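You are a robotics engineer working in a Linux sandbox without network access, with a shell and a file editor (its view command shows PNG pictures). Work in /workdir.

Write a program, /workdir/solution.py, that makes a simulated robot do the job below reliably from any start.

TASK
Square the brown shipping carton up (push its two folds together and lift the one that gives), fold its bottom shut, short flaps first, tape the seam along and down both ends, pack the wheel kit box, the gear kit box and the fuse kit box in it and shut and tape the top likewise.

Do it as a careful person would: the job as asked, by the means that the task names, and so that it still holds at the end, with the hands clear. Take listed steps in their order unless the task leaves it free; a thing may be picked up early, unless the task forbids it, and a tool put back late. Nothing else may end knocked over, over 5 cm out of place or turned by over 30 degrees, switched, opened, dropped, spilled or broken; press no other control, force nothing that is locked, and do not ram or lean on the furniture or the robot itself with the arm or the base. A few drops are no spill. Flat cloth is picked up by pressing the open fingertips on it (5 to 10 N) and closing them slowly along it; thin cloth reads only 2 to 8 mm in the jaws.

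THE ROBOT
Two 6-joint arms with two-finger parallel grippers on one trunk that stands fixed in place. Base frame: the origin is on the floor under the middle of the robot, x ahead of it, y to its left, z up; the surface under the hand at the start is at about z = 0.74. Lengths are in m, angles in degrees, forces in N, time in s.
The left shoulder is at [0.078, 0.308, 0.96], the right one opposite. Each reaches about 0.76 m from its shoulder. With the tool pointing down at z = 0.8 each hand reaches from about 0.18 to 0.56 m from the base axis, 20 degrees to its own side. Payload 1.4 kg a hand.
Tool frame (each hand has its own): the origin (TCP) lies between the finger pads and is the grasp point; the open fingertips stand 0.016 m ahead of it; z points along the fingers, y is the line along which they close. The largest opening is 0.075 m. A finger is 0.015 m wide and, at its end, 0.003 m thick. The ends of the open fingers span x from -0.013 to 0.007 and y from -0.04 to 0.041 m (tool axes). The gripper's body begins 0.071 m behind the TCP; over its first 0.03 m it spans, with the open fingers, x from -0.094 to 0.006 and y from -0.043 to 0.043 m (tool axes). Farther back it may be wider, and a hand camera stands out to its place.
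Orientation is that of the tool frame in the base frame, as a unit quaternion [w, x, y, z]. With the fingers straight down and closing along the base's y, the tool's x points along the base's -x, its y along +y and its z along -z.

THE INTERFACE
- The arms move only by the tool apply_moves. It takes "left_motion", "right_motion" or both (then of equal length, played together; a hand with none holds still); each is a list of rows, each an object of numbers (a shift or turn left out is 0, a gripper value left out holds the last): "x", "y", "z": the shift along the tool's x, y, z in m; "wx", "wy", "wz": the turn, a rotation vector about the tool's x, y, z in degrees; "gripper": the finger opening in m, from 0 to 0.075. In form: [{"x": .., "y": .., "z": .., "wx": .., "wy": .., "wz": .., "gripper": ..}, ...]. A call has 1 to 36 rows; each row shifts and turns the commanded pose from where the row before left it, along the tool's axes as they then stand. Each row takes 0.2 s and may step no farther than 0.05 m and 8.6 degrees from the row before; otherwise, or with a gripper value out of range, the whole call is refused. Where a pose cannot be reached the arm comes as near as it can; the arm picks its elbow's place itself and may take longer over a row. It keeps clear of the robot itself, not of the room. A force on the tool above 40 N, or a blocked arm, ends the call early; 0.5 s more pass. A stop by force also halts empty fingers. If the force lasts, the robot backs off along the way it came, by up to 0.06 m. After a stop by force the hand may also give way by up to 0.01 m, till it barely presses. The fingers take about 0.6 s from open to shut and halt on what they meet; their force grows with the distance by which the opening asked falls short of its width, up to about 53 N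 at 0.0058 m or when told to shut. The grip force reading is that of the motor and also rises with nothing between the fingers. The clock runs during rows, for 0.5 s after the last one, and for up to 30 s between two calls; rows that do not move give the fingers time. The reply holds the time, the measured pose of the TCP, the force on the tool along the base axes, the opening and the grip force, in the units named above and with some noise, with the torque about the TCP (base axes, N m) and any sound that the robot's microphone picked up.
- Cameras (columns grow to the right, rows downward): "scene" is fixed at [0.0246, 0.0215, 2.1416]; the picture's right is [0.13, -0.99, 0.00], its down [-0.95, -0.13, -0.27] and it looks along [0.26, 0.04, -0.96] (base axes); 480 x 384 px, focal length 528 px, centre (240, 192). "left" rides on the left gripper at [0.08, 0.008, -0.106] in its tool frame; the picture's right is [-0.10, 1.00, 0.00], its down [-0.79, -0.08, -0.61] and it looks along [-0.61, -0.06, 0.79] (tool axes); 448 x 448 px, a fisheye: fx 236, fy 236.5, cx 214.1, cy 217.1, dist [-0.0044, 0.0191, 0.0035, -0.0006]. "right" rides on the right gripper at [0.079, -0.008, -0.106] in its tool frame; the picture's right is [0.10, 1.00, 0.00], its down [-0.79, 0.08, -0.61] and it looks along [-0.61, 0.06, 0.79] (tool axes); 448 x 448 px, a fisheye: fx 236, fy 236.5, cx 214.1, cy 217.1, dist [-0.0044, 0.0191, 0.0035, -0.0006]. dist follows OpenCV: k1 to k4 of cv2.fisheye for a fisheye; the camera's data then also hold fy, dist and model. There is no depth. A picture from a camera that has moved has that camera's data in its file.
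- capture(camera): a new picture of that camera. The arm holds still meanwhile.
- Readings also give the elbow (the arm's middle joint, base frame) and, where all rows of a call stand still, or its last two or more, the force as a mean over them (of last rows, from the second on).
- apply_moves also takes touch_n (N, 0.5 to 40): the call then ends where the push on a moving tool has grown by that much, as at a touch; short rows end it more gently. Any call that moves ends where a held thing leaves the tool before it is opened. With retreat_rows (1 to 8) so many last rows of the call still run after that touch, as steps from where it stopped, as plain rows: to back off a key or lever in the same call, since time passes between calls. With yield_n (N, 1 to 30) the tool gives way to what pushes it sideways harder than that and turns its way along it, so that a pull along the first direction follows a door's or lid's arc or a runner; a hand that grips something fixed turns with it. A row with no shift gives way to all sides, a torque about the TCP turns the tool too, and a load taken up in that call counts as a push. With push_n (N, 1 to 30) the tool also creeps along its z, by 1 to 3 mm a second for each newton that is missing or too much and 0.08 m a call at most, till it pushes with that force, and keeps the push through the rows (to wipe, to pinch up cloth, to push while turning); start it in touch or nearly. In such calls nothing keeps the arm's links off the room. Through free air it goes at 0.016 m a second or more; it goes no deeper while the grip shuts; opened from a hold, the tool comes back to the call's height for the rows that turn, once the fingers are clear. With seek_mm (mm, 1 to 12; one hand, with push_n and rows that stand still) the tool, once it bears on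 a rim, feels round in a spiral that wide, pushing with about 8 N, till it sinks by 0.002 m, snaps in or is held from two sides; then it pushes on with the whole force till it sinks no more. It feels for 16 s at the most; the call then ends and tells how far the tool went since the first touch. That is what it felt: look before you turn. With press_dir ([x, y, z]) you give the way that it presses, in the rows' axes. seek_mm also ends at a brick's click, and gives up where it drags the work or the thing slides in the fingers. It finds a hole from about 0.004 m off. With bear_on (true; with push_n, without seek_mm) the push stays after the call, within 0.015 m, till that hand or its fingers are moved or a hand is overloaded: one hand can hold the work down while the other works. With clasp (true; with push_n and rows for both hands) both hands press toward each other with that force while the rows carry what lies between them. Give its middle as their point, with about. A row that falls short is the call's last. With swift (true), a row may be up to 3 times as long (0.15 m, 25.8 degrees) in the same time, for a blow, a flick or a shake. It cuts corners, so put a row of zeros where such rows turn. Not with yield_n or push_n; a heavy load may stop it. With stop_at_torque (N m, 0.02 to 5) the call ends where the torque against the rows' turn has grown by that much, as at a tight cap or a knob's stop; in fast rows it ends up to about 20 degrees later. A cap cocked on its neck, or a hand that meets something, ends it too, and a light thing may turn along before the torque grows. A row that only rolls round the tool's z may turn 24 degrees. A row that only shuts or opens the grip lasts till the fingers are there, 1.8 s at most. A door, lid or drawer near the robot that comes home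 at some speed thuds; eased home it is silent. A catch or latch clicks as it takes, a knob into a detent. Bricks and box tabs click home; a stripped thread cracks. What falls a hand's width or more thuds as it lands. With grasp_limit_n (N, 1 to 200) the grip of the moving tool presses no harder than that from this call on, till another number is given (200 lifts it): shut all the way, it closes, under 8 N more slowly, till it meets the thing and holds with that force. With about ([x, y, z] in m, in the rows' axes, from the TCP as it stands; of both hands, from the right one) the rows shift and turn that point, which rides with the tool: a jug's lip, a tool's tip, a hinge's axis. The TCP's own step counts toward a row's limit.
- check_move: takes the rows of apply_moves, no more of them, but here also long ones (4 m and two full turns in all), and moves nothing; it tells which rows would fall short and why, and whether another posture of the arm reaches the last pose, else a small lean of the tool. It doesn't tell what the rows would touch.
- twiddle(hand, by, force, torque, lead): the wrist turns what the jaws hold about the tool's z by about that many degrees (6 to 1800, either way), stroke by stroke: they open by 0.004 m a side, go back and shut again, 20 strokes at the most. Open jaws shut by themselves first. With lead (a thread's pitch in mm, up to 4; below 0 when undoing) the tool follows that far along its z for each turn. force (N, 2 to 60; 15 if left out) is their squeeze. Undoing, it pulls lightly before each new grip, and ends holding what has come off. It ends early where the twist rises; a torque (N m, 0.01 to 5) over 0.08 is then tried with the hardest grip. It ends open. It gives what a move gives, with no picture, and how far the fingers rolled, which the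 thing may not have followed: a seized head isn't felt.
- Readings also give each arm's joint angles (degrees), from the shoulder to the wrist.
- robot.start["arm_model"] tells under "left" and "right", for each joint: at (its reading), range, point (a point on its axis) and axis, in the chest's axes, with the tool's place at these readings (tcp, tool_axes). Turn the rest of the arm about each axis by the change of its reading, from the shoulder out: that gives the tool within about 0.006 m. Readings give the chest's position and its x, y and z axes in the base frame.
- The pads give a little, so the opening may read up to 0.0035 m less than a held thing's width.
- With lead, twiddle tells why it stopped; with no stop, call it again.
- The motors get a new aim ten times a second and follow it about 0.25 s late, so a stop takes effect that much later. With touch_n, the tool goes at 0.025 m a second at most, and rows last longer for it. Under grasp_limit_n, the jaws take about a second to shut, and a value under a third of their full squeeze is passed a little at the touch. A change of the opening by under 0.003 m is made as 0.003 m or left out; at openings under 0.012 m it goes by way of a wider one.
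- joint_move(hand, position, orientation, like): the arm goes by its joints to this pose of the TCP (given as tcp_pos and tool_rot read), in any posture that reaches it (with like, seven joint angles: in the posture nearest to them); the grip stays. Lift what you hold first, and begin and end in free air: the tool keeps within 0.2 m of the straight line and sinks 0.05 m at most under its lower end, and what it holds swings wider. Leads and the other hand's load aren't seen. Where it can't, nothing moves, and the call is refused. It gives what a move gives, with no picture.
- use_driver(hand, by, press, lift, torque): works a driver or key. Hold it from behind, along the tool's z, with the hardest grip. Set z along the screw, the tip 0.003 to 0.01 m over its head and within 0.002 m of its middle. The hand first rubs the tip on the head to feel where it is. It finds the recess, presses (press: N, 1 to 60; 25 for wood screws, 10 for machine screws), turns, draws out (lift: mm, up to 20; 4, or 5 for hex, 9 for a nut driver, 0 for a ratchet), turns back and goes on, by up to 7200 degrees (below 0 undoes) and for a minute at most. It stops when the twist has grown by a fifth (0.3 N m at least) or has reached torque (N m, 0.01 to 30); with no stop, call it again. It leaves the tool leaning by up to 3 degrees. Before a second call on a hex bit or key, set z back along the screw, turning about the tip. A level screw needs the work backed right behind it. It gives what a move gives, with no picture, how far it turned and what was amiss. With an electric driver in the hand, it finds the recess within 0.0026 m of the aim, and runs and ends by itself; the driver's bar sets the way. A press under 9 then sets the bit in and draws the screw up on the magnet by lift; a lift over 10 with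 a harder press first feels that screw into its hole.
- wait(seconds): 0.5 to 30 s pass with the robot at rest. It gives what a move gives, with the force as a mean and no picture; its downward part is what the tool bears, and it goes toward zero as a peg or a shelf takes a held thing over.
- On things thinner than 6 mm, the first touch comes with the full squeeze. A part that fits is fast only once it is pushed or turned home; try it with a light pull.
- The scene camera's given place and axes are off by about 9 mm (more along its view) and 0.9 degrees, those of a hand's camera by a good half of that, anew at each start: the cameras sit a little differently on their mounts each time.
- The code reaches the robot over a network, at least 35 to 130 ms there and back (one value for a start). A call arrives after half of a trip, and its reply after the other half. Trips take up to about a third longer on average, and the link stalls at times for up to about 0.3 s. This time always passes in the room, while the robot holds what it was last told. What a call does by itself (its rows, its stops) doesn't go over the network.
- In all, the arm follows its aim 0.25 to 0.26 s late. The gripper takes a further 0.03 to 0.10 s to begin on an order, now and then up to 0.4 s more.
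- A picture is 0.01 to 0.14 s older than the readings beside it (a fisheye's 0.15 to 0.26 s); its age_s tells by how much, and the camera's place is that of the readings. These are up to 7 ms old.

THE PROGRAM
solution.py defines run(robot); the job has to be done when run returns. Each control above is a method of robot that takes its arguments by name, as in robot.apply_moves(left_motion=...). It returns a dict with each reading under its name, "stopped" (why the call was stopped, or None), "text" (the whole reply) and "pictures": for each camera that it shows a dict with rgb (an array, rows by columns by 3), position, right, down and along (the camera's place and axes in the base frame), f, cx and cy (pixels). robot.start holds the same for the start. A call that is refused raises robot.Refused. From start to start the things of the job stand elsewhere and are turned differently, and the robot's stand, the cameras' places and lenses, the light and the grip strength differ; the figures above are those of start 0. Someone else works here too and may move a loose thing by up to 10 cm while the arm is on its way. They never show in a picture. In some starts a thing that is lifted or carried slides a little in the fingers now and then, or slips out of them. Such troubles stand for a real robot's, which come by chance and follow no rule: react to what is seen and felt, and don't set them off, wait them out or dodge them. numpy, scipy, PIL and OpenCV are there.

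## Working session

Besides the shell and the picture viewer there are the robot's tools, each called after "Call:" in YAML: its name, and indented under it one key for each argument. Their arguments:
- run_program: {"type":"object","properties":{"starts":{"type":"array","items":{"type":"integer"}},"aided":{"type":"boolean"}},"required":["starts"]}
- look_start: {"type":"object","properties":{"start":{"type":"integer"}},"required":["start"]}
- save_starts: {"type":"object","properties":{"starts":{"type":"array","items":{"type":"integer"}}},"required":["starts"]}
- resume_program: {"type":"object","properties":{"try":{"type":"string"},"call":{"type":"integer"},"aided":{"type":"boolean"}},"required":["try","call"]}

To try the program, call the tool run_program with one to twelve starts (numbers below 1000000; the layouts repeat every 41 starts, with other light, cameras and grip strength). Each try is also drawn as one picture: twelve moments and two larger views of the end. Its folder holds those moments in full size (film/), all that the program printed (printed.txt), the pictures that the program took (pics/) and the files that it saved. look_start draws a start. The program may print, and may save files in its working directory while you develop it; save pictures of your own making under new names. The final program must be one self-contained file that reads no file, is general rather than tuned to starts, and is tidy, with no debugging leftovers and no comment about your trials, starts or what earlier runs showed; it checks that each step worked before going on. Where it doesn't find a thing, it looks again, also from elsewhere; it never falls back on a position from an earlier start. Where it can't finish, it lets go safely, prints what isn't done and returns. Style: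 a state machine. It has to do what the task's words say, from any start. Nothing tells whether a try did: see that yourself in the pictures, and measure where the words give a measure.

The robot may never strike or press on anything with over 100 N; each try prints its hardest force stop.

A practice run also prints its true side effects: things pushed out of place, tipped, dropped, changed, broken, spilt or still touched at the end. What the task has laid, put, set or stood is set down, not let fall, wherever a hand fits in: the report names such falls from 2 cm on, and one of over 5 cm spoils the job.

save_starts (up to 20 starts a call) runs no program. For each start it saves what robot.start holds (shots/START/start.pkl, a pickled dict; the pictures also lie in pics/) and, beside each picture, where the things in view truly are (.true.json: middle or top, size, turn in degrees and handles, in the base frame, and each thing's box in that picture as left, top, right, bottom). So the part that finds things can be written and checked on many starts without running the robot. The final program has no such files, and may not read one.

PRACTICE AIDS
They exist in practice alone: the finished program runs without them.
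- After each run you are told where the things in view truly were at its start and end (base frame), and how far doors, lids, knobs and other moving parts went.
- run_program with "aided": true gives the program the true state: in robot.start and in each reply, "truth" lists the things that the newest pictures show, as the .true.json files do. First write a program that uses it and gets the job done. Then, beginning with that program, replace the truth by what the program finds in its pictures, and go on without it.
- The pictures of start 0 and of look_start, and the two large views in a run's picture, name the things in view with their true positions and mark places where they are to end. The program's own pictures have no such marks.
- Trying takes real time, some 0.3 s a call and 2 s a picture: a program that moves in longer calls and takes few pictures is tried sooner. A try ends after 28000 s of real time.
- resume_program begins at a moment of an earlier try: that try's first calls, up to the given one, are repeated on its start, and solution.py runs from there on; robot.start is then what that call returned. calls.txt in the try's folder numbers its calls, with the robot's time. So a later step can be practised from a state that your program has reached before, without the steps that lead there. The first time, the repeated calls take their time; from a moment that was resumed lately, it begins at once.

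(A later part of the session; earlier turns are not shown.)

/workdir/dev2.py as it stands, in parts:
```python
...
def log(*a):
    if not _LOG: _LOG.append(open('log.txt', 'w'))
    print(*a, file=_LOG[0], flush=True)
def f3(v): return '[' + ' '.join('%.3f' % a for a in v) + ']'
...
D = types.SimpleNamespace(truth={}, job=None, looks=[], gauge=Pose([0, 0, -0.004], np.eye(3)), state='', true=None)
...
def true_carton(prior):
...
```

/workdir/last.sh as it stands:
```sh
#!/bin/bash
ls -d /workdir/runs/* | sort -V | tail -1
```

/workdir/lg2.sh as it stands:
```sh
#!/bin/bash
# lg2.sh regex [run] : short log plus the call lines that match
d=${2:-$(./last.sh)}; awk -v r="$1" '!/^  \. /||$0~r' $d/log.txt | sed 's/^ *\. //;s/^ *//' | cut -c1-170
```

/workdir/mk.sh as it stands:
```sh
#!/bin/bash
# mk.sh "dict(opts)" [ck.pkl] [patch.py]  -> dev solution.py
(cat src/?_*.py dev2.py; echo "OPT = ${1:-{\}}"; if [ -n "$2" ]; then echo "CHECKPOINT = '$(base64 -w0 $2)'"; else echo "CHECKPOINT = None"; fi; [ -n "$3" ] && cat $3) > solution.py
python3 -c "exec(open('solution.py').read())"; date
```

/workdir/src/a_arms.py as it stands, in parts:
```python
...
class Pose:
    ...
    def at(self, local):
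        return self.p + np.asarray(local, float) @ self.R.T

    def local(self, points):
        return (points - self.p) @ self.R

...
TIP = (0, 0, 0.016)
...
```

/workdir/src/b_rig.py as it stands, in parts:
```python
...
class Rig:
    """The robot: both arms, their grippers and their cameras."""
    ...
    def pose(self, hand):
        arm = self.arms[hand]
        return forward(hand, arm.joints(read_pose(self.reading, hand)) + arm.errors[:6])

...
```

View /workdir/v/a.png

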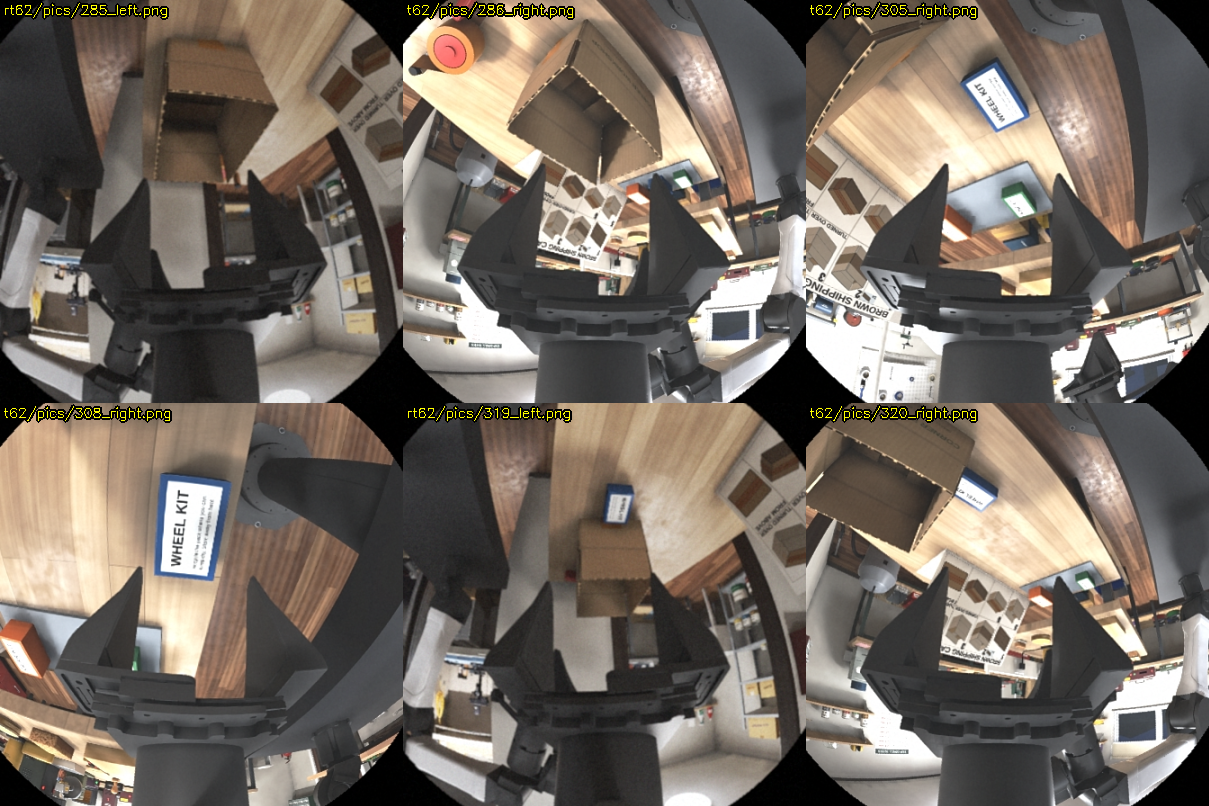

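```bash
cd /workdir; for d in runs/06[1-4]*; do echo $d $(grep -A2 'stow:7' $d/log.txt | grep put:3 | sed 's/.* e\(\[[^]]*\]\) er.*F\(\[[^]]*\]\) ff.* g/\1\2g/' | tr '\n' ' '); done
```

```text
runs/061_start51
runs/061_start60
runs/062_start51 [-4 -1 0][0 2 1]g54
runs/063_start101 [-4 -4 2][0 0 1]g55
runs/063_start43 [-3 -2 -1][0 0 2]g55 [-1 0 1][0 0 3]g51 [-1 -2 2][1 0 3]g44
runs/063_start47 [-4 -2 0][-1 0 2]g55 [0 2 3][-1 0 5]g52 [3 1 2][-1 1 3]g44
runs/063_start69 [-4 -1 0][0 0 1]g55 [1 -1 0][0 0 2]g51 [1 5 15][-3 2 12]g45
runs/064_start142 [-4 0 0][0 1 1]g54
runs/064_start49
runs/064_start53 [-1 0 -1][0 1 1]g54
runs/064_start62 [2 -2 13][-1 3 9]g54
runs/064_start64
runs/064_start74 [0 -2 3][0 1 1]g54 [3 0 4][0 0 4]g52 [3 1 6][0 0 3]g44
runs/064_start78 [9 6 12][0 4 9]g55
runs/064_start80 [-6 -1 3][-1 1 1]g56 [-2 -2 1][0 1 2]g51 [-5 -4 1][0 1 2]g44
```

```bash
cd /workdir; ./lg2.sh 'take|put|stow' runs/064_start53 | awk '/== pack/{p=1} p' | sed -n '2,26p'; grep -n 'grip_width\|grasp_force' runs/064_start53/printed.txt | head
```

```text
r car [0.389 -0.173 0.788] y87 t3 sp87 [96 90 96 90]- e[0 1] -0 s-0 f[1 2 2 1] fit0.40
== pack #330 t807
r whe [0.425 0.275 0.744] y-91 e[3 0] -1 fit0.64
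#334 take:2 l p[0.437 0.272 0.917] e[10 -2 7] er[0 -1 2] F[0 0 2] ff[0 0 0] g75
#335 take:3 l p[0.441 0.271 0.825] e[14 -4 5] er[0 -1 0] F[1 1 2] ff[0 0 0] g75
c whe [0.425 0.275 0.744] y-91 e[2 2] 0 fit0.65
#337 take:7 l p[0.439 0.272 0.776] e[12 -5 16] er[0 0 0] F[0 1 9] ff[0 0 0] g75
!! pack: the fingers missed the wheel kit box
== recover #339 t835
r car [0.389 -0.173 0.788] y87 t3 sp87 [96 90 96 90]- e[4 0] -0 s-0 f[1 -1 0 2] fit0.30
== pack #343 t841
r whe [0.427 0.275 0.744] y-91 e[2 0] -0 fit0.64
#347 take:2 l p[0.438 0.272 0.916] e[9 -3 6] er[0 0 2] F[-1 0 1] ff[0 0 0] g75
#348 take:3 l p[0.441 0.271 0.824] e[13 -4 4] er[0 -1 -1] F[-1 0 2] ff[0 0 0] g75
c whe [0.427 0.275 0.744] y-91 e[2 2] 1 fit0.66
#350 take:7 l p[0.440 0.272 0.776] e[11 -5 16] er[0 0 0] F[1 -1 10] ff[0 0 0] g75
!! pack: the fingers missed the wheel kit box
== recover #352 t869
r car [0.389 -0.173 0.788] y87 t3 sp87 [96 90 96 90]- e[5 0] -0 s-0 f[0 -1 1 3] fit0.30
== pack #356 t876
r whe [0.427 0.275 0.744] y-91 e[3 0] -1 fit0.65
#360 take:2 l p[0.438 0.271 0.916] e[8 -3 6] er[0 0 2] F[-2 2 2] ff[0 0 0] g75
#361 take:3 l p[0.442 0.270 0.825] e[13 -5 5] er[0 -1 0] F[1 0 2] ff[0 0 0] g75
c whe [0.427 0.275 0.744] y-91 e[3 2] 0 fit0.62
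#363 take:7 l p[0.441 0.271 0.776] e[12 -6 16] er[0 0 0] F[-1 -1 10] ff[0 0 0] g75
```

```bash
cd /workdir; ./lg2.sh '.' runs/064_start53 | awk '/== tape/{p++} p==1' | head -48
```

```text
== tape #169 t393
#170 hold_shut:1 l p[0.398 -0.114 0.999] e[-6 3 -4] er[2 1 -2] F[0 -1 3] ff[0 0 0] g70
#171 hold_shut:2 l p[0.403 -0.116 0.921] e[-1 0 -4] er[0 0 0] F[1 0 13] ff[0 0 10] g69
#172 hold_shut:3 l p[0.401 -0.118 0.919] e[-2 -2 2] er[0 0 0] F[-1 2 21] ff[0 0 14] g53
#173 views_of:1 r p[0.470 -0.437 0.957] e[-2 -2 -1] er[0 -1 -1] F[-8 4 -4] ff[0 0 0] g75
r tap [0.479 -0.447 0.765] y1 e[2 1] 1 fit0.71
#175 take:2 r p[0.427 -0.460 0.815] e[-7 4 -9] er[1 2 -1] F[8 -2 -1] ff[0 0 0] g75
#176 take:3 r p[0.435 -0.464 0.808] e[0 0 -1] er[0 -1 0] F[1 0 3] ff[0 0 0] g75
c tap [0.479 -0.447 0.765] y1 e[1 0] -0 fit0.67
#178 take:7 r p[0.435 -0.463 0.749] e[2 2 0] er[1 -1 0] F[2 -1 2] ff[0 0 0] g75
#180 move_gun:3 r p[0.408 -0.432 0.757] e[-3 1 -4] er[0 1 -1] F[7 -4 -7] ff[0 0 -4] g22
#181 put:3 r p[0.408 -0.432 0.757] e[-3 1 -2] er[0 1 0] F[3 -2 -3] ff[0 0 -4] g22
#182 put:4 r p[0.411 -0.433 0.751] e[0 0 2] er[0 0 0] F[-2 -1 6] ff[0 0 2] g22
#184 put:11 r p[0.413 -0.434 0.782] e[2 -1 -2] er[0 0 0] F[-2 1 -3] ff[0 0 0] g58
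#185 put:12 r p[0.415 -0.434 0.823] e[4 -1 -2] er[0 -1 1] F[-1 0 -2] ff[0 0 0] g58
#186 views_of:1 r p[0.424 -0.379 0.955] e[0 0 -3] er[0 0 0] F[1 -1 -2] ff[0 0 0] g75
r tap [0.434 -0.391 0.765] y42 e[5 1] 1 fit0.72
#188 take:2 r p[0.415 -0.432 0.822] e[-2 1 -3] er[0 0 1] F[0 0 2] ff[0 0 0] g75
#189 take:3 r p[0.418 -0.433 0.808] e[1 0 -2] er[0 -1 0] F[1 0 3] ff[0 0 0] g75
c tap [0.434 -0.391 0.765] y42 e[1 2] 1 fit0.68
#191 take:7 r p[0.414 -0.431 0.748] e[0 0 -2] er[0 0 0] F[1 0 3] ff[0 0 0] g75
#193 tape:10 r p[0.412 -0.402 0.948] e[-2 -1 -2] er[0 0 0] F[-1 -1 -8] ff[0 0 -4] g22
#194 tape:5 r p[0.575 -0.302 1.201] e[-6 0 3] er[1 0 -1] F[-10 3 -12] ff[0 0 -4] g22
#195 tape:6 r p[0.580 -0.304 1.040] e[-1 -2 -4] er[1 1 0] F[9 -5 -1] ff[0 0 -4] g22
>> #196 rrrip
#196 tape:7 r p[0.551 -0.269 1.109] e[-2 0 -3] er[0 1 0] F[9 -3 0] ff[0 0 -4] g22
>> #197 rrip
#197 tape:11 r p[0.465 -0.167 1.110] e[4 -6 -5] er[-1 -1 0] F[5 -1 6] ff[0 0 4] g22
#198 tape:13 l p[0.404 -0.121 0.940] e[1 -5 -3] er[-1 0 1] F[0 0 -3] ff[0 0 0] g52
#199 tape:14 l p[0.459 -0.014 0.955] e[1 1 0] er[1 0 1] F[-9 3 -3] ff[0 0 0] g0
#200 tape:15 l p[0.418 -0.041 0.920] e[-8 2 2] er[-1 2 -1] F[-1 3 25] ff[0 0 16] g0
>> #201 rrrrrip
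#201 tape:16 r p[0.298 0.026 1.038] e[2 -7 -7] er[-2 0 -1] F[1 -6 3] ff[0 0 4] g22
>> #202 rrrip
#202 tape:17 r p[0.278 0.052 0.987] e[2 -3 1] er[-1 -1 0] F[-6 8 -4] ff[-4 5 -4] g22
#203 tape:21 r p[0.288 0.042 0.999] e[3 -3 0] er[-1 -1 0] F[-3 8 -5] ff[-3 4 -4] g22
#204 tape:21 r p[0.295 0.034 1.010] e[3 -3 3] er[-1 -1 0] F[-2 8 -6] ff[-3 4 -4] g22
#205 tape:21 r p[0.302 0.026 1.018] e[2 -2 3] er[-1 -1 0] F[-3 7 -6] ff[-3 4 -4] g22
>> #206 snap
#206 tape:21 r p[0.307 0.018 1.024] e[0 -2 3] er[-1 -1 0] F[-4 6 -6] ff[-3 4 -4] g22
#207 tape:22 r p[0.270 0.061 1.011] e[-2 -1 -2] er[0 0 0] F[0 -6 -5] ff[0 0 -4] g22
#208 tape:23 l p[0.428 -0.043 0.959] e[2 0 0] er[0 0 0] F[0 0 -3] ff[0 0 0] g0
#209 tape:24 l p[0.315 0.417 1.021] e[10 -3 6] er[0 -1 0] F[4 2 2] ff[0 0 0] g0
#210 tape:25 r p[0.579 -0.307 1.198] e[-3 -5 0] er[0 0 -1] F[-10 5 -15] ff[0 0 -4] g22
#211 tape:12 r p[0.411 -0.402 0.947] e[-3 -1 -3] er[0 0 1] F[6 -4 -3] ff[0 0 -4] g22
#212 tape:13 r p[0.421 -0.424 0.830] e[7 7 10] er[4 -3 0] F[1 -1 -1] ff[0 0 -4] g22
>> #213 thud | stopped in row 1 (right hand): the held thing left the tool; the commanded pose is now the measured one
#213 put:3 r p[0.431 -0.431 0.833] e[17 1 73] er[2 -6 0] F[1 0 0] ff[0 0 -4] g0
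```

```bash
cd /workdir; ./lg2.sh '.' runs/064_start64 | awk '/== tape/{p++} p>=1' | grep -v 'take:[23]\|hold_shut:[12]' | head -76
```

```text
== tape #167 t400
#170 hold_shut:3 l p[0.408 -0.109 0.918] e[-3 -2 1] er[0 0 0] F[-2 1 21] ff[0 0 14] g53
#171 views_of:1 r p[0.476 -0.588 0.957] e[4 -6 4] er[-1 -1 0] F[-11 8 -5] ff[0 0 0] g75
r tap [0.502 -0.617 0.765] y8 e[0 3] -0 fit0.69
c tap [0.502 -0.617 0.765] y8 e[-3 1] -1 fit0.60
#176 take:7 r p[0.454 -0.641 0.747] e[0 -1 -2] er[0 0 0] F[3 -3 2] ff[0 0 0] g75
#178 move_gun:3 r p[0.441 -0.635 0.755] e[-3 -1 -6] er[0 1 -1] F[10 -8 -6] ff[0 0 -4] g22
#179 put:3 r p[0.441 -0.635 0.753] e[-4 -2 -6] er[0 1 0] F[10 -7 -6] ff[0 0 -4] g22
#180 put:4 r p[0.443 -0.637 0.747] e[-2 -3 -2] er[0 0 0] F[5 -4 4] ff[0 0 2] g22
#182 put:11 r p[0.440 -0.637 0.780] e[-5 -3 -5] er[0 1 0] F[0 0 -2] ff[0 0 0] g58
#183 put:12 r p[0.443 -0.639 0.819] e[-1 -6 -5] er[-1 0 0] F[-1 1 -2] ff[0 0 0] g58
#184 views_of:1 r p[0.458 -0.575 0.954] e[0 -1 0] er[0 0 0] F[4 -3 0] ff[0 0 0] g75
r tap [0.481 -0.603 0.765] y23 e[3 3] 0 fit0.70
c tap [0.481 -0.603 0.765] y23 e[1 2] 0 fit0.75
#189 take:7 r p[0.448 -0.637 0.753] e[0 -2 3] er[0 0 0] F[1 0 2] ff[0 0 0] g75
>> #191 stopped in row 7 (right hand): the held thing left the tool; the commanded pose is now the measured one
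#191 tape:10 r p[0.461 -0.626 0.877] e[13 -22 -73] er[1 -4 0] F[1 -1 0] ff[0 0 -4] g0
!! tape: stopped in row 7 (right hand): the held thing left the tool; the commanded pose is now the measured one
== recover #191 t446
#192 withdraw:6 l p[0.403 -0.100 1.079] e[9 -14 111] er[-17 -13 -1] F[1 -2 -2] ff[0 0 0] g52
#193 withdraw:6 r p[0.448 -0.634 0.968] e[1 -1 3] er[-1 0 0] F[-5 9 -4] ff[0 0 0] g0
#195 views_of:1 l p[0.391 -0.024 1.126] e[-1 6 85] er[-18 -13 0] F[-2 -1 -5] ff[0 0 0] g75
#195 views_of:1 r p[0.420 -0.352 1.071] e[5 -8 -4] er[2 2 -5] F[4 -2 4] ff[0 0 0] g75
#196 views_of:1 l p[0.359 0.041 1.160] e[-12 23 65] er[-18 -12 0] F[0 -2 -4] ff[0 0 0] g75
#196 views_of:1 r p[0.313 -0.245 1.106] e[-3 0 0] er[0 0 0] F[3 0 4] ff[0 0 0] g75
r car [0.440 -0.143 0.862] y128 t1 sp87 [98 53 97 53]- e[1 3] 1 s-0 f[1 41 4 4] fit0.42
== fold_long #198 t462
== tape #198 t462
#201 hold_shut:3 l p[0.423 -0.120 0.956] e[10 -14 39] er[-6 -3 0] F[1 0 5] ff[0 0 14] g52
#202 views_of:1 r p[0.459 -0.565 0.953] e[-2 -2 0] er[0 0 -1] F[-9 4 -5] ff[0 0 0] g75
r tap [0.476 -0.620 0.765] y25 e[1 6] 1 fit0.67
c tap [0.476 -0.620 0.765] y25 e[1 2] 1 fit0.74
#207 take:7 r p[0.445 -0.655 0.753] e[1 -2 3] er[0 0 0] F[0 0 2] ff[0 0 0] g75
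#209 tape:10 r p[0.445 -0.624 0.946] e[0 -2 -4] er[0 0 0] F[-2 1 -7] ff[0 0 -4] g22
#210 tape:5 r p[0.587 -0.294 1.194] e[-2 1 -4] er[1 2 -1] F[0 0 -7] ff[0 0 -4] g22
#211 tape:6 r p[0.587 -0.295 1.043] e[-1 0 -2] er[1 1 0] F[8 -3 -1] ff[0 0 -4] g22
>> #212 rrip
#212 tape:7 r p[0.558 -0.260 1.110] e[-2 1 -1] er[1 1 0] F[7 -3 0] ff[0 0 -4] g22
#213 tape:11 r p[0.473 -0.185 1.064] e[2 -33 -52] er[-8 7 -5] F[8 -5 1] ff[0 0 4] g22
>> #214 snap
#214 tape:13 l p[0.427 -0.123 1.060] e[14 -16 117] er[-16 -13 0] F[0 0 -2] ff[0 0 0] g52
#215 tape:14 l p[0.494 -0.021 1.059] e[25 -15 105] er[-16 -15 1] F[-8 3 -3] ff[0 0 0] g0
#216 tape:15 l p[0.449 -0.053 0.922] e[13 -19 4] er[-3 -3 1] F[-1 1 1] ff[0 0 16] g0
#217 tape:16 r p[0.320 0.006 1.042] e[13 -38 -3] er[-2 -1 -10] F[0 -12 3] ff[0 0 4] g22
#218 tape:17 r p[0.309 0.015 1.033] e[20 -53 47] er[-7 -8 -14] F[-2 0 9] ff[-4 5 -4] g22
#219 tape:22 r p[0.307 0.007 1.044] e[23 -66 31] er[-13 -9 -15] F[3 -8 -1] ff[0 0 -4] g22
#220 tape:23 l p[0.445 -0.048 1.056] e[8 -15 97] er[-16 -10 0] F[-1 -1 -3] ff[0 0 0] g0
#221 tape:24 l p[0.337 0.395 0.957] e[31 -25 -58] er[-18 -14 1] F[4 3 2] ff[0 0 0] g0
#222 tape:25 r p[0.588 -0.299 1.202] e[-1 -4 4] er[0 0 -1] F[-9 3 -13] ff[0 0 -4] g22
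#223 tape:12 r p[0.442 -0.620 0.953] e[-2 2 3] er[-1 0 1] F[-2 2 -4] ff[0 0 -4] g22
#224 tape:13 r p[0.443 -0.653 0.826] e[-2 -1 6] er[-1 0 0] F[1 -1 -2] ff[0 0 -4] g22
#225 put:3 r p[0.443 -0.655 0.767] e[-2 -2 7] er[-1 0 0] F[1 0 -1] ff[0 0 -4] g22
#226 put:4 r p[0.442 -0.655 0.754] e[-3 -2 4] er[-1 0 0] F[1 0 6] ff[0 0 2] g22
#228 put:11 r p[0.443 -0.653 0.782] e[-1 -1 -3] er[0 0 0] F[0 2 -2] ff[0 0 0] g58
#229 put:12 r p[0.445 -0.653 0.822] e[0 -1 -3] er[0 0 0] F[0 2 -2] ff[0 0 0] g58
== inspect #229 t560
#230 views_of:1 l p[0.414 0.230 1.081] e[2 13 16] er[-18 -12 1] F[-5 0 -6] ff[0 0 0] g75
#230 views_of:1 r p[0.444 -0.368 1.022] e[6 -8 -6] er[2 2 -5] F[6 -3 4] ff[0 0 0] g75
#231 views_of:1 l p[0.358 0.035 1.162] e[-15 18 67] er[-18 -12 -2] F[-2 3 -4] ff[0 0 0] g75
#231 views_of:1 r p[0.315 -0.242 1.107] e[-3 2 2] er[1 0 0] F[3 -1 5] ff[0 0 0] g75
r car [0.285 0.080 0.898] y83 t1+33 sp91 [98 53 96 53][4 0 2 0] e[161 -216] 35 s-4 f[-8 37 -6 38] fit-0.03
r car [0.285 0.080 0.898] y83 t1+33 sp91 [98 53 96 53][4 0 2 0] e[176 -287] 8 s-4 f[-7 25 -6 43] fit0.10
r car [0.285 0.080 0.898] y83 t1+33 sp91 [98 53 96 53][4 0 2 0] e[154 -218] 44 s-4 f[0 42 5 9] fit-0.06
#234 views_of:1 l p[0.297 -0.020 1.174] e[-15 25 70] er[-17 -13 -1] F[-1 4 -7] ff[0 0 0] g75
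#234 views_of:1 r p[0.372 -0.235 1.057] e[0 1 -3] er[0 1 0] F[-2 2 0] ff[0 0 0] g75
r car [0.285 0.080 0.898] y83 t1+33 sp91 [98 53 96 53][4 0 2 0] e[163 -144] 56 s-3 f[-14 34 -6 37] fit-0.02
r car [0.285 0.080 0.898] y83 t1+33 sp91 [98 53 96 53][4 0 2 0] e[175 -275] 7 s-5 f[-4 26 -7 43] fit0.06
r car [0.285 0.080 0.898] y83 t1+33 sp91 [98 53 96 53][4 0 2 0] e[176 -205] 7 s-4 f[0 37 5 44] fit0.05
!! inspect: the carton is not to be seen
== recover #236 t588
#237 views_of:1 l p[0.362 0.039 1.165] e[-11 22 70] er[-18 -13 0] F[2 -3 6] ff[0 0 0] g75
#237 views_of:1 r p[0.316 -0.243 1.109] e[-2 1 4] er[0 0 0] F[0 -2 -2] ff[0 0 0] g75
r car [0.285 0.080 0.898] y83 t1+33 sp91 [98 53 96 53][4 0 2 0] e[161 -213] 36 s-4 f[-8 36 -6 38] fit-0.02
r car [0.285 0.080 0.898] y83 t1+33 sp91 [98 53 96 53][4 0 2 0] e[148 -282] 9 s-3 f[-8 38 -6 35] fit0.09
r car [0.285 0.080 0.898] y83 t1+33 sp91 [98 53 96 53][4 0 2 0] e[152 -219] 47 s-4 f[1 42 5 13] fit-0.07
#240 views_of:1 l p[0.297 -0.021 1.174] e[-15 25 70] er[-17 -13 -1] F[-2 5 -7] ff[0 0 0] g75
```

```bash
cd /workdir; ./lg2.sh 'tumble' runs/064_start49 | awk '/== square/{p++} p>=1' | head -22; for d in runs/059* runs/06*; do echo $d $(grep -m1 'f whe' $d/log.txt | cut -c8-28) '|' $(awk '/== square/{p=1} p&&/r car/{l=$0} /== tumble/{if(!q)print l; q++} q==1&&/r car/{print; exit}' $d/log.txt | cut -c8-56 | sed 's/ e\[.*//' | tr '\n' '>'); done
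```

```text
== square #49 t117
r car [0.407 -0.049 0.815] y90 t0 sp91 -- e[-1 -2] 0 s-0 f[0 0 0 0] fit0.40
== tumble #59 t147
#60 tumble:16 l p[0.368 0.109 0.902] e[-7 4 -9] er[2 2 0] F[4 -3 0] ff[0 0 0] g0
#60 tumble:16 r p[0.371 -0.209 0.907] e[-6 -2 -5] er[-1 2 0] F[6 0 0] ff[0 0 0] g0
#61 tumble:17 l p[0.370 0.087 0.804] e[-5 2 -7] er[1 2 0] F[2 0 4] ff[0 0 0] g0
#61 tumble:17 r p[0.369 -0.189 0.805] e[-8 -1 -6] er[0 2 0] F[1 -2 3] ff[0 0 0] g0
#62 tumble:18 l p[0.379 0.066 0.813] e[4 1 1] er[0 -1 1] F[-2 8 -1] ff[0 5 0] g0
#62 tumble:18 r p[0.374 -0.170 0.808] e[-3 -3 -3] er[0 1 -1] F[-1 -8 3] ff[0 -5 0] g0
#63 tumble:19 l p[0.343 0.067 0.921] e[-3 1 0] er[1 0 -1] F[-8 5 -1] ff[0 5 0] g0
#63 tumble:19 r p[0.345 -0.166 0.921] e[-1 0 -1] er[-1 0 1] F[-7 -2 -2] ff[0 -5 0] g0
#64 tumble:22 l p[0.394 0.092 0.890] e[-2 1 -2] er[0 1 0] F[7 -2 1] ff[0 0 0] g0
#64 tumble:22 r p[0.395 -0.191 0.891] e[-1 0 0] er[0 1 0] F[7 0 0] ff[0 0 0] g0
#65 tumble:24 l p[0.396 0.116 0.992] e[0 0 2] er[0 0 0] F[4 0 3] ff[0 0 0] g0
#65 tumble:24 r p[0.396 -0.216 0.994] e[0 0 4] er[0 0 0] F[5 0 4] ff[0 0 0] g0
r car [0.240 -0.047 0.839] y92 t1+29 sp88 -- e[207 -10] -1 s2 f[-3 -5 2 -3] fit0.02
r car [0.240 -0.047 0.839] y92 t1+29 sp88 -- e[207 -10] -1 s2 f[-3 -5 2 -3] fit0.02
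r car [0.240 -0.047 0.839] y92 t1+29 sp88 -- e[259 -9] -5 s3 f[0 0 0 0] fit-0.00
r car [0.240 -0.047 0.839] y92 t1+29 sp88 -- e[173 114] -4 s3 f[42 -8 10 0] fit0.04
r car [0.240 -0.047 0.839] y92 t1+29 sp88 -- e[173 114] -4 s3 f[42 -8 10 0] fit0.04
r car [0.240 -0.047 0.839] y92 t1+29 sp88 -- e[252 109] 1 s-0 f[0 0 0 0] fit-0.00
!! look: the carton is not to be seen
runs/059_start10 [0.475 0.285 0.744] | [0.399 -0.042 0.815] y90 t0 sp91 --> [0.383 -0.049 0.862] y92 t1 sp86 -->
runs/059_start19 [0.575 0.135 0.744] | [0.452 -0.168 0.815] y89 t0 sp91 --> [0.422 -0.072 0.860] y94 t1+2 sp83 -->
runs/059_start2 [0.525 0.085 0.744] | [0.413 -0.245 0.815] y88 t0 sp91 --> [0.260 -0.166 0.840] y88 t1+32 sp85 -->
runs/060_start2 | >
runs/061_start51 [0.475 0.285 0.744] | [0.402 -0.017 0.815] y89 t0 sp91 --> [0.375 -0.051 0.862] y91 t1 sp88 -->
runs/061_start60 [0.575 0.135 0.744] | [0.444 -0.153 0.815] y88 t0 sp91 --> [0.448 -0.073 0.862] y92 t1 sp85 -->
runs/062_start51 [0.415 -0.198 0.743] | > [0.393 -0.054 0.862] y90 t1 sp88 [98 90 98 90]- >
runs/063_start101 [0.575 0.135 0.744] | [0.445 -0.159 0.815] y90 t0 sp91 --> [0.446 -0.081 0.862] y93 t1 sp84 -->
runs/063_start43 [0.525 0.085 0.744] | [0.419 -0.233 0.815] y90 t0 sp91 --> [0.383 -0.152 0.862] y100 t1 sp84 -->
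runs/063_start47 [0.375 0.235 0.744] | [0.387 -0.065 0.815] y91 t0 sp91 --> [0.381 -0.047 0.862] y89 t1 sp89 -->
runs/063_start69 [0.475 0.085 0.744] | [0.410 -0.194 0.815] y87 t0 sp91 --> [0.374 -0.125 0.862] y93 t1 sp85 -->
runs/064_start142 [0.575 0.135 0.744] | [0.449 -0.148 0.815] y89 t0 sp91 --> [0.447 -0.067 0.862] y93 t1 sp84 -->
runs/064_start49 [0.525 0.235 0.744] | [0.407 -0.049 0.815] y90 t0 sp91 --> [0.240 -0.047 0.839] y92 t1+29 sp88 -->
runs/064_start53 [0.425 0.285 0.744] | [0.394 -0.015 0.815] y90 t0 sp91 --> [0.381 -0.050 0.862] y93 t1 sp86 -->
runs/064_start62 [0.475 0.285 0.744] | [0.403 -0.034 0.815] y92 t0 sp91 --> [0.376 -0.052 0.862] y92 t1 sp85 -->
runs/064_start64 [0.475 0.085 0.744] | [0.405 -0.191 0.815] y88 t0 sp91 --> [0.324 -0.142 0.862] y102 t1 sp85 -->
runs/064_start74 [0.525 0.235 0.744] | [0.399 -0.063 0.815] y91 t0 sp91 --> [0.397 -0.048 0.862] y90 t1 sp89 -->
runs/064_start78 [0.475 0.185 0.744] | [0.397 -0.106 0.815] y92 t0 sp91 --> [0.371 -0.045 0.862] y94 t1 sp84 -->
runs/064_start80 [0.375 0.285 0.744] | [0.394 -0.018 0.815] y91 t0 sp91 --> [0.380 -0.050 0.862] y92 t1 sp87 -->
```

```bash
cd /workdir; ./lg2.sh 'overfold|crease:19' runs/064_start80 | awk '/== pack/{p++} p>=7' | grep -v 'gea\|fus' | head -50;  for d in runs/06[2-4]*; do echo $d $(awk '/overfold:7 r/{q=1} q==1&&/r car/{print; q=0}' $d/log.txt | grep -o 'sp[0-9]* \[[^e]*' | head -4| tr '\n' '>'); done
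```

```text
== pack #347 t805
r car [0.378 -0.164 0.788] y91 t3 sp87 [90 90 90 90]- e[5 -1] -1 s-1 f[1 0 1 0] fit0.35
== fold_short #365 t842
r car [0.387 -0.055 0.788] y89 t3 sp87 [90 90 90 90]- e[0 -1] -0 s-1 f[1 4 1 -1] fit0.36
== fold_short #372 t863
r car [0.387 -0.056 0.788] y89 t3 sp87 [90 90 90 90][1 -2 46 1] e[-2 -1] -1 s-1 f[2 5 1 -2] fit0.39
== fold_short #387 t887
r car [0.384 -0.057 0.789] y90 t3 sp87 [90 90 90 90][52 -1 46 0] e[-2 -1] -1 s-1 f[1 5 1 -3] fit0.41
== fold_short #402 t912
#403 overfold:5 l p[0.386 0.043 0.936] e[1 0 -4] er[0 0 0] F[1 -1 3] ff[0 0 0] g0
#403 overfold:5 r p[0.380 -0.159 0.939] e[-2 -1 0] er[0 0 0] F[2 1 3] ff[0 0 0] g0
#404 overfold:6 l p[0.393 0.011 0.799] e[10 -8 3] er[-2 -2 0] F[-2 -1 6] ff[0 -5 3] g0
#404 overfold:6 r p[0.379 -0.130 0.799] e[-3 3 3] er[2 0 0] F[-4 2 5] ff[0 5 3] g0
#406 overfold:9 l p[0.388 0.041 0.936] e[3 -2 -3] er[0 -1 0] F[-1 -2 -4] ff[0 0 0] g0
#406 overfold:9 r p[0.380 -0.157 0.940] e[-2 1 0] er[0 -1 0] F[0 2 -3] ff[0 0 0] g0
r car [0.384 -0.057 0.788] y90 t3 sp87 [90 90 90 90][83 -1 83 0] e[-2 -1] -1 s-1 f[1 6 0 -4] fit0.48
== fold_long #409 t938
r car [0.442 -0.140 0.788] y127 t3 sp87 [90 90 90 90][79 -1 83 0] e[0 -2] -0 s-0 f[-3 2 0 -5] fit0.41
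== fold_short #416 t962
r car [0.391 -0.056 0.788] y87 t3 sp87 [90 90 90 90][79 -1 83 0] e[-2 -1] -1 s-1 f[2 6 1 -3] fit0.48
== fold_long #423 t985
r car [0.439 -0.142 0.788] y126 t3 sp87 [90 90 90 90][79 -1 83 0] e[0 -1] 0 s-0 f[-3 3 1 -5] fit0.40
== fold_short #430 t1008
r car [0.392 -0.054 0.788] y88 t3 sp87 [90 90 90 90][79 -1 83 0] e[-2 -1] -1 s-1 f[1 6 1 -3] fit0.48
== fold_long #437 t1030
r car [0.439 -0.140 0.788] y127 t3 sp87 [90 90 90 90][79 -1 83 0] e[1 0] -0 s-1 f[-1 2 2 -4] fit0.39
== fold_short #444 t1053
r car [0.391 -0.055 0.788] y88 t3 sp87 [90 90 90 90][79 -1 83 0] e[-2 -1] -1 s-1 f[2 5 1 -3] fit0.47
== fold_long #451 t1076
r car [0.439 -0.139 0.788] y127 t3 sp88 [90 90 90 90][79 -1 83 0] e[0 -1] 0 s-0 f[-3 3 1 -6] fit0.41
== fold_short #458 t1098
r car [0.392 -0.054 0.788] y88 t3 sp88 [90 90 90 90][79 -1 83 0] e[-2 -1] -1 s-1 f[2 6 1 -3] fit0.48
== fold_long #465 t1120
r car [0.437 -0.140 0.788] y127 t3 sp88 [90 90 90 90][79 -1 83 0] e[0 -1] 0 s-0 f[-2 3 1 -5] fit0.42
== fold_short #472 t1143
r car [0.393 -0.054 0.788] y88 t3 sp88 [90 90 90 90][79 -1 83 0] e[-2 -1] -1 s-1 f[2 5 1 -3] fit0.48
== fold_long #479 t1165
r car [0.440 -0.138 0.788] y127 t3 sp88 [90 90 90 90][79 -1 83 0] e[0 -2] 0 s-0 f[-3 3 1 -6] fit0.40
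== fold_short #486 t1187
r car [0.394 -0.053 0.788] y88 t3 sp88 [90 90 90 90][79 -1 83 0] e[-2 -1] -1 s-1 f[1 5 1 -3] fit0.47
== fold_long #493 t1210
r car [0.440 -0.139 0.788] y128 t3 sp88 [90 90 90 90][79 -1 83 0] e[0 -2] 0 s-0 f[-3 3 1 -5] fit0.42
== fold_short #500 t1232
r car [0.392 -0.054 0.788] y88 t3 sp88 [90 90 90 90][79 -1 83 0] e[-2 -1] -1 s-1 f[2 6 1 -3] fit0.48
== fold_long #507 t1254
r car [0.437 -0.141 0.788] y126 t3 sp88 [90 90 90 90][79 -1 83 0] e[0 -1] 0 s-0 f[-2 3 1 -5] fit0.39
== give_up #514 t1277
== recover #514 t1277
!! Not done: shutting and taping its top
== end #514 t1277
runs/062_start51
runs/063_start101
runs/063_start43
runs/063_start47
runs/063_start69
runs/064_start142
runs/064_start49
runs/064_start53
runs/064_start62
runs/064_start64
runs/064_start74
runs/064_start78
runs/064_start80
```

```bash
cd /workdir; cat ed.py; cat src/a_arms.py | sed -n '60,172p'; cat > exp/p_split.py <<'E'
_move0 = Rig.move
def _move(g, *keys, **k):
    f = sys._getframe(1)
    if f.f_code.co_name == 'tumble' and f.f_lineno - f.f_code.co_firstlineno >= 18:
        for i, key in enumerate(keys):
            _move0(g, key, **{**k, 'rest': k.get('rest', 0) if i == len(keys) - 1 else 0})
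            D.job.rig.robot.capture(camera='scene'); t = true_carton(D.true or D.job.carton); D.true = t or D.true
            log('   peek %d.%d' % (f.f_lineno - f.f_code.co_firstlineno, i), f3(t.pose.p), 'yaw%.0f ang%.0f sp%.0f' % (t.yaw, math.degrees(math.atan2(t.pose.R[2, 2], -t.pose.R[2, 1])), t.spread), 'L', f3(t.pose.local(g.pose('left').at(TIP))), 'R', f3(t.pose.local(g.pose('right').at(TIP))))
    else: _move0(g, *keys, **k)
Rig.move = _move
E
./mk.sh "dict(stop='job.tries[\"tumble\"]>0 and state==\"look\"')" runs/064_start49/ck_59.pkl exp/p_split.py
```

```text
class F:
    def __init__(s,name): s.n='/workdir/'+name; s.s=open(s.n).read()
    def rep(s,a,b):
        assert s.s.count(a)>=1, 'missing: '+a
        s.s=s.s.replace(a,b); open(s.n,'w').write(s.s); return s
    def cut(s,a,b,new):
        i=s.s.index(a); j=s.s.index(b,i+1) if b else len(s.s); s.s=s.s[:i]+new+s.s[j:]; open(s.n,'w').write(s.s); return s
    return rot(Z, yaw) @ rot(Y, -pitch) @ rot(X, side) @ DOWN


class Pose:
    """A place and an orientation; as a goal of the tool, also the wrench (about the TCP) that it is to bear there."""

    def __init__(self, p, R, wrench=None):
        self.p, self.R = np.asarray(p, float), R
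        self.wrench = np.zeros(6) if wrench is None else wrench

    def __matmul__(self, other):
        return Pose(self.at(other.p), self.R @ other.R, (other.wrench.reshape(2, 3) @ self.R.T).ravel())

    def key(self, **goals):
        """The hands' goals, given in these axes, in those of the base."""
        return {hand: self @ goal for hand, goal in goals.items()}

    def inverse(self):
        return Pose(-self.p @ self.R, self.R.T)

    def at(self, local):
        return self.p + np.asarray(local, float) @ self.R.T

    def local(self, points):
        return (points - self.p) @ self.R

    def loaded(self, point, force):
        return Pose(self.p, self.R, self.wrench + np.r_[force, np.cross(point - self.p, force)])

    def shifted(self, by):
        return Pose(self.p + by, self.R, self.wrench)

    def free(self):
        return Pose(self.p, self.R)

    def toward(self, other, t):
        return Pose(self.p + t * (other.p - self.p), self.R @ turned(t * rotvec(self.R.T @ other.R)),
                    self.wrench + t * (other.wrench - self.wrench))


class Trouble(Exception):
    """A step did not go as planned."""


# ---------------------------------------------------------------- the arms

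HANDS = ('left', 'right')
SIDE = {'left': 1, 'right': -1}
TIP = (0, 0, 0.016)
JOINT_RANGE = np.array([[-148, 148], [-88, 118], [29, 174], [-87.5, 87.5], [3, 177], [-117, 117]])
UPPER_ARM, FOREARM, FOREARM_BEND, WRIST = 0.264, 0.25224, 13.76, 0.0738
HAND = np.array([0.044, 0.0, 0.1667])
HAND_WEIGHT, HAND_CENTRE = 12.0, (-0.035, 0, -0.125)
SOFTNESS = np.degrees(1 / np.array([70.0, 68.0, 65.0, 13.0, 12.0, 10.0]))  # of the motors, degrees per N m
GIVE = np.array([0.07, 0.07, 0.07, 1.0, 1.0, 1.0])  # behind the motors, unseen in the readings
FRICTION = np.array([0.36, 0.95, 0.95, 1.05, 0.85, 0.82])  # degrees by which a moving joint trails
PLAY = np.array([0.15, 0.05, 0.0, 0.2, 0.26, 0.38])
SAG = np.array([0.0, 0.0, 0.25, 0.0, 0.0, 0.0])


def shoulder(hand):
    return np.array([0.06, 0.3 * SIDE[hand], 0.96])


def links(hand, q):
    """Joint places, joint axes and the tool's pose at the joint angles q."""
    s = -SIDE[hand]
    R = rot(Z, s * q[0])
    across = R[:, 1]
    points = [shoulder(hand), shoulder(hand) + 0.02 * R[:, 0]]
    for angle, bend, length in zip(q[1:4], (0, FOREARM_BEND, 0), (UPPER_ARM, FOREARM, WRIST)):
        R = R @ rot(Y, angle)
        points.append(points[-1] + length * R @ [-sin(bend), 0, cos(bend)])
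    tool = R @ rot(X, s * (q[4] - 90)) @ rot(Z, s * q[5])
    axes = [s * Z, across, across, across, s * R[:, 0], s * tool[:, 2]]
    return np.array(points + points[-1:]), np.array(axes), Pose(points[-1] + tool @ HAND, tool)


def forward(hand, q):
    return links(hand, q)[2]


def inverse(hand, pose):
    """Joint angles for a tool pose, and by how many degrees they stay within their ranges."""
    s = -SIDE[hand]
    w = pose.at(-HAND) - shoulder(hand)
    yaw = azimuth(w)
    pitch, a, b = Rotation.from_matrix(rot(Z, -yaw) @ pose.R).as_euler('YXZ', degrees=True)
    if pitch < -30:
        pitch += 360
    out = math.hypot(w[0], w[1]) - 0.02 - WRIST * sin(pitch)
    up = w[2] - WRIST * cos(pitch)
    span = math.hypot(out, up)
    bend = math.acos(np.clip((span ** 2 - UPPER_ARM ** 2 - FOREARM ** 2) / (2 * UPPER_ARM * FOREARM), -1, 1))
    lift = math.atan2(out, up) - math.atan2(FOREARM * math.sin(bend), UPPER_ARM + FOREARM * math.cos(bend))
    q = np.array([s * yaw, math.degrees(lift), math.degrees(bend) + FOREARM_BEND, 0.0, 90 + s * a, s * b])
    q[3] = pitch - q[1] - q[2]
    margin = min((q - JOINT_RANGE[:, 0]).min(), (JOINT_RANGE[:, 1] - q).min(), (UPPER_ARM + FOREARM - span) * 1000)
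    return q, margin


def bending(hand, q, wrench):
    """By how many degrees a load on the tool turns each motor, and how far each joint gives besides."""
    points, axes, tool = links(hand, q)
    load = np.cross(axes, tool.p - points) @ wrench[:3] + axes @ wrench[3:]
    weight = -HAND_WEIGHT * np.cross(axes, tool.at(HAND_CENTRE) - points)[:, 2]
    return SOFTNESS * load, GIVE * (load + weight)


def touch(point, R, local=TIP, force=(0, 0, 0)):
    """The goal at which the tool's own point `local` lies at `point` and bears `force` there."""
    point = np.asarray(point, float)
    return Pose(point - R @ np.asarray(local, float), R).loaded(point, np.asarray(force, float))
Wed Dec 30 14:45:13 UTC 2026
```

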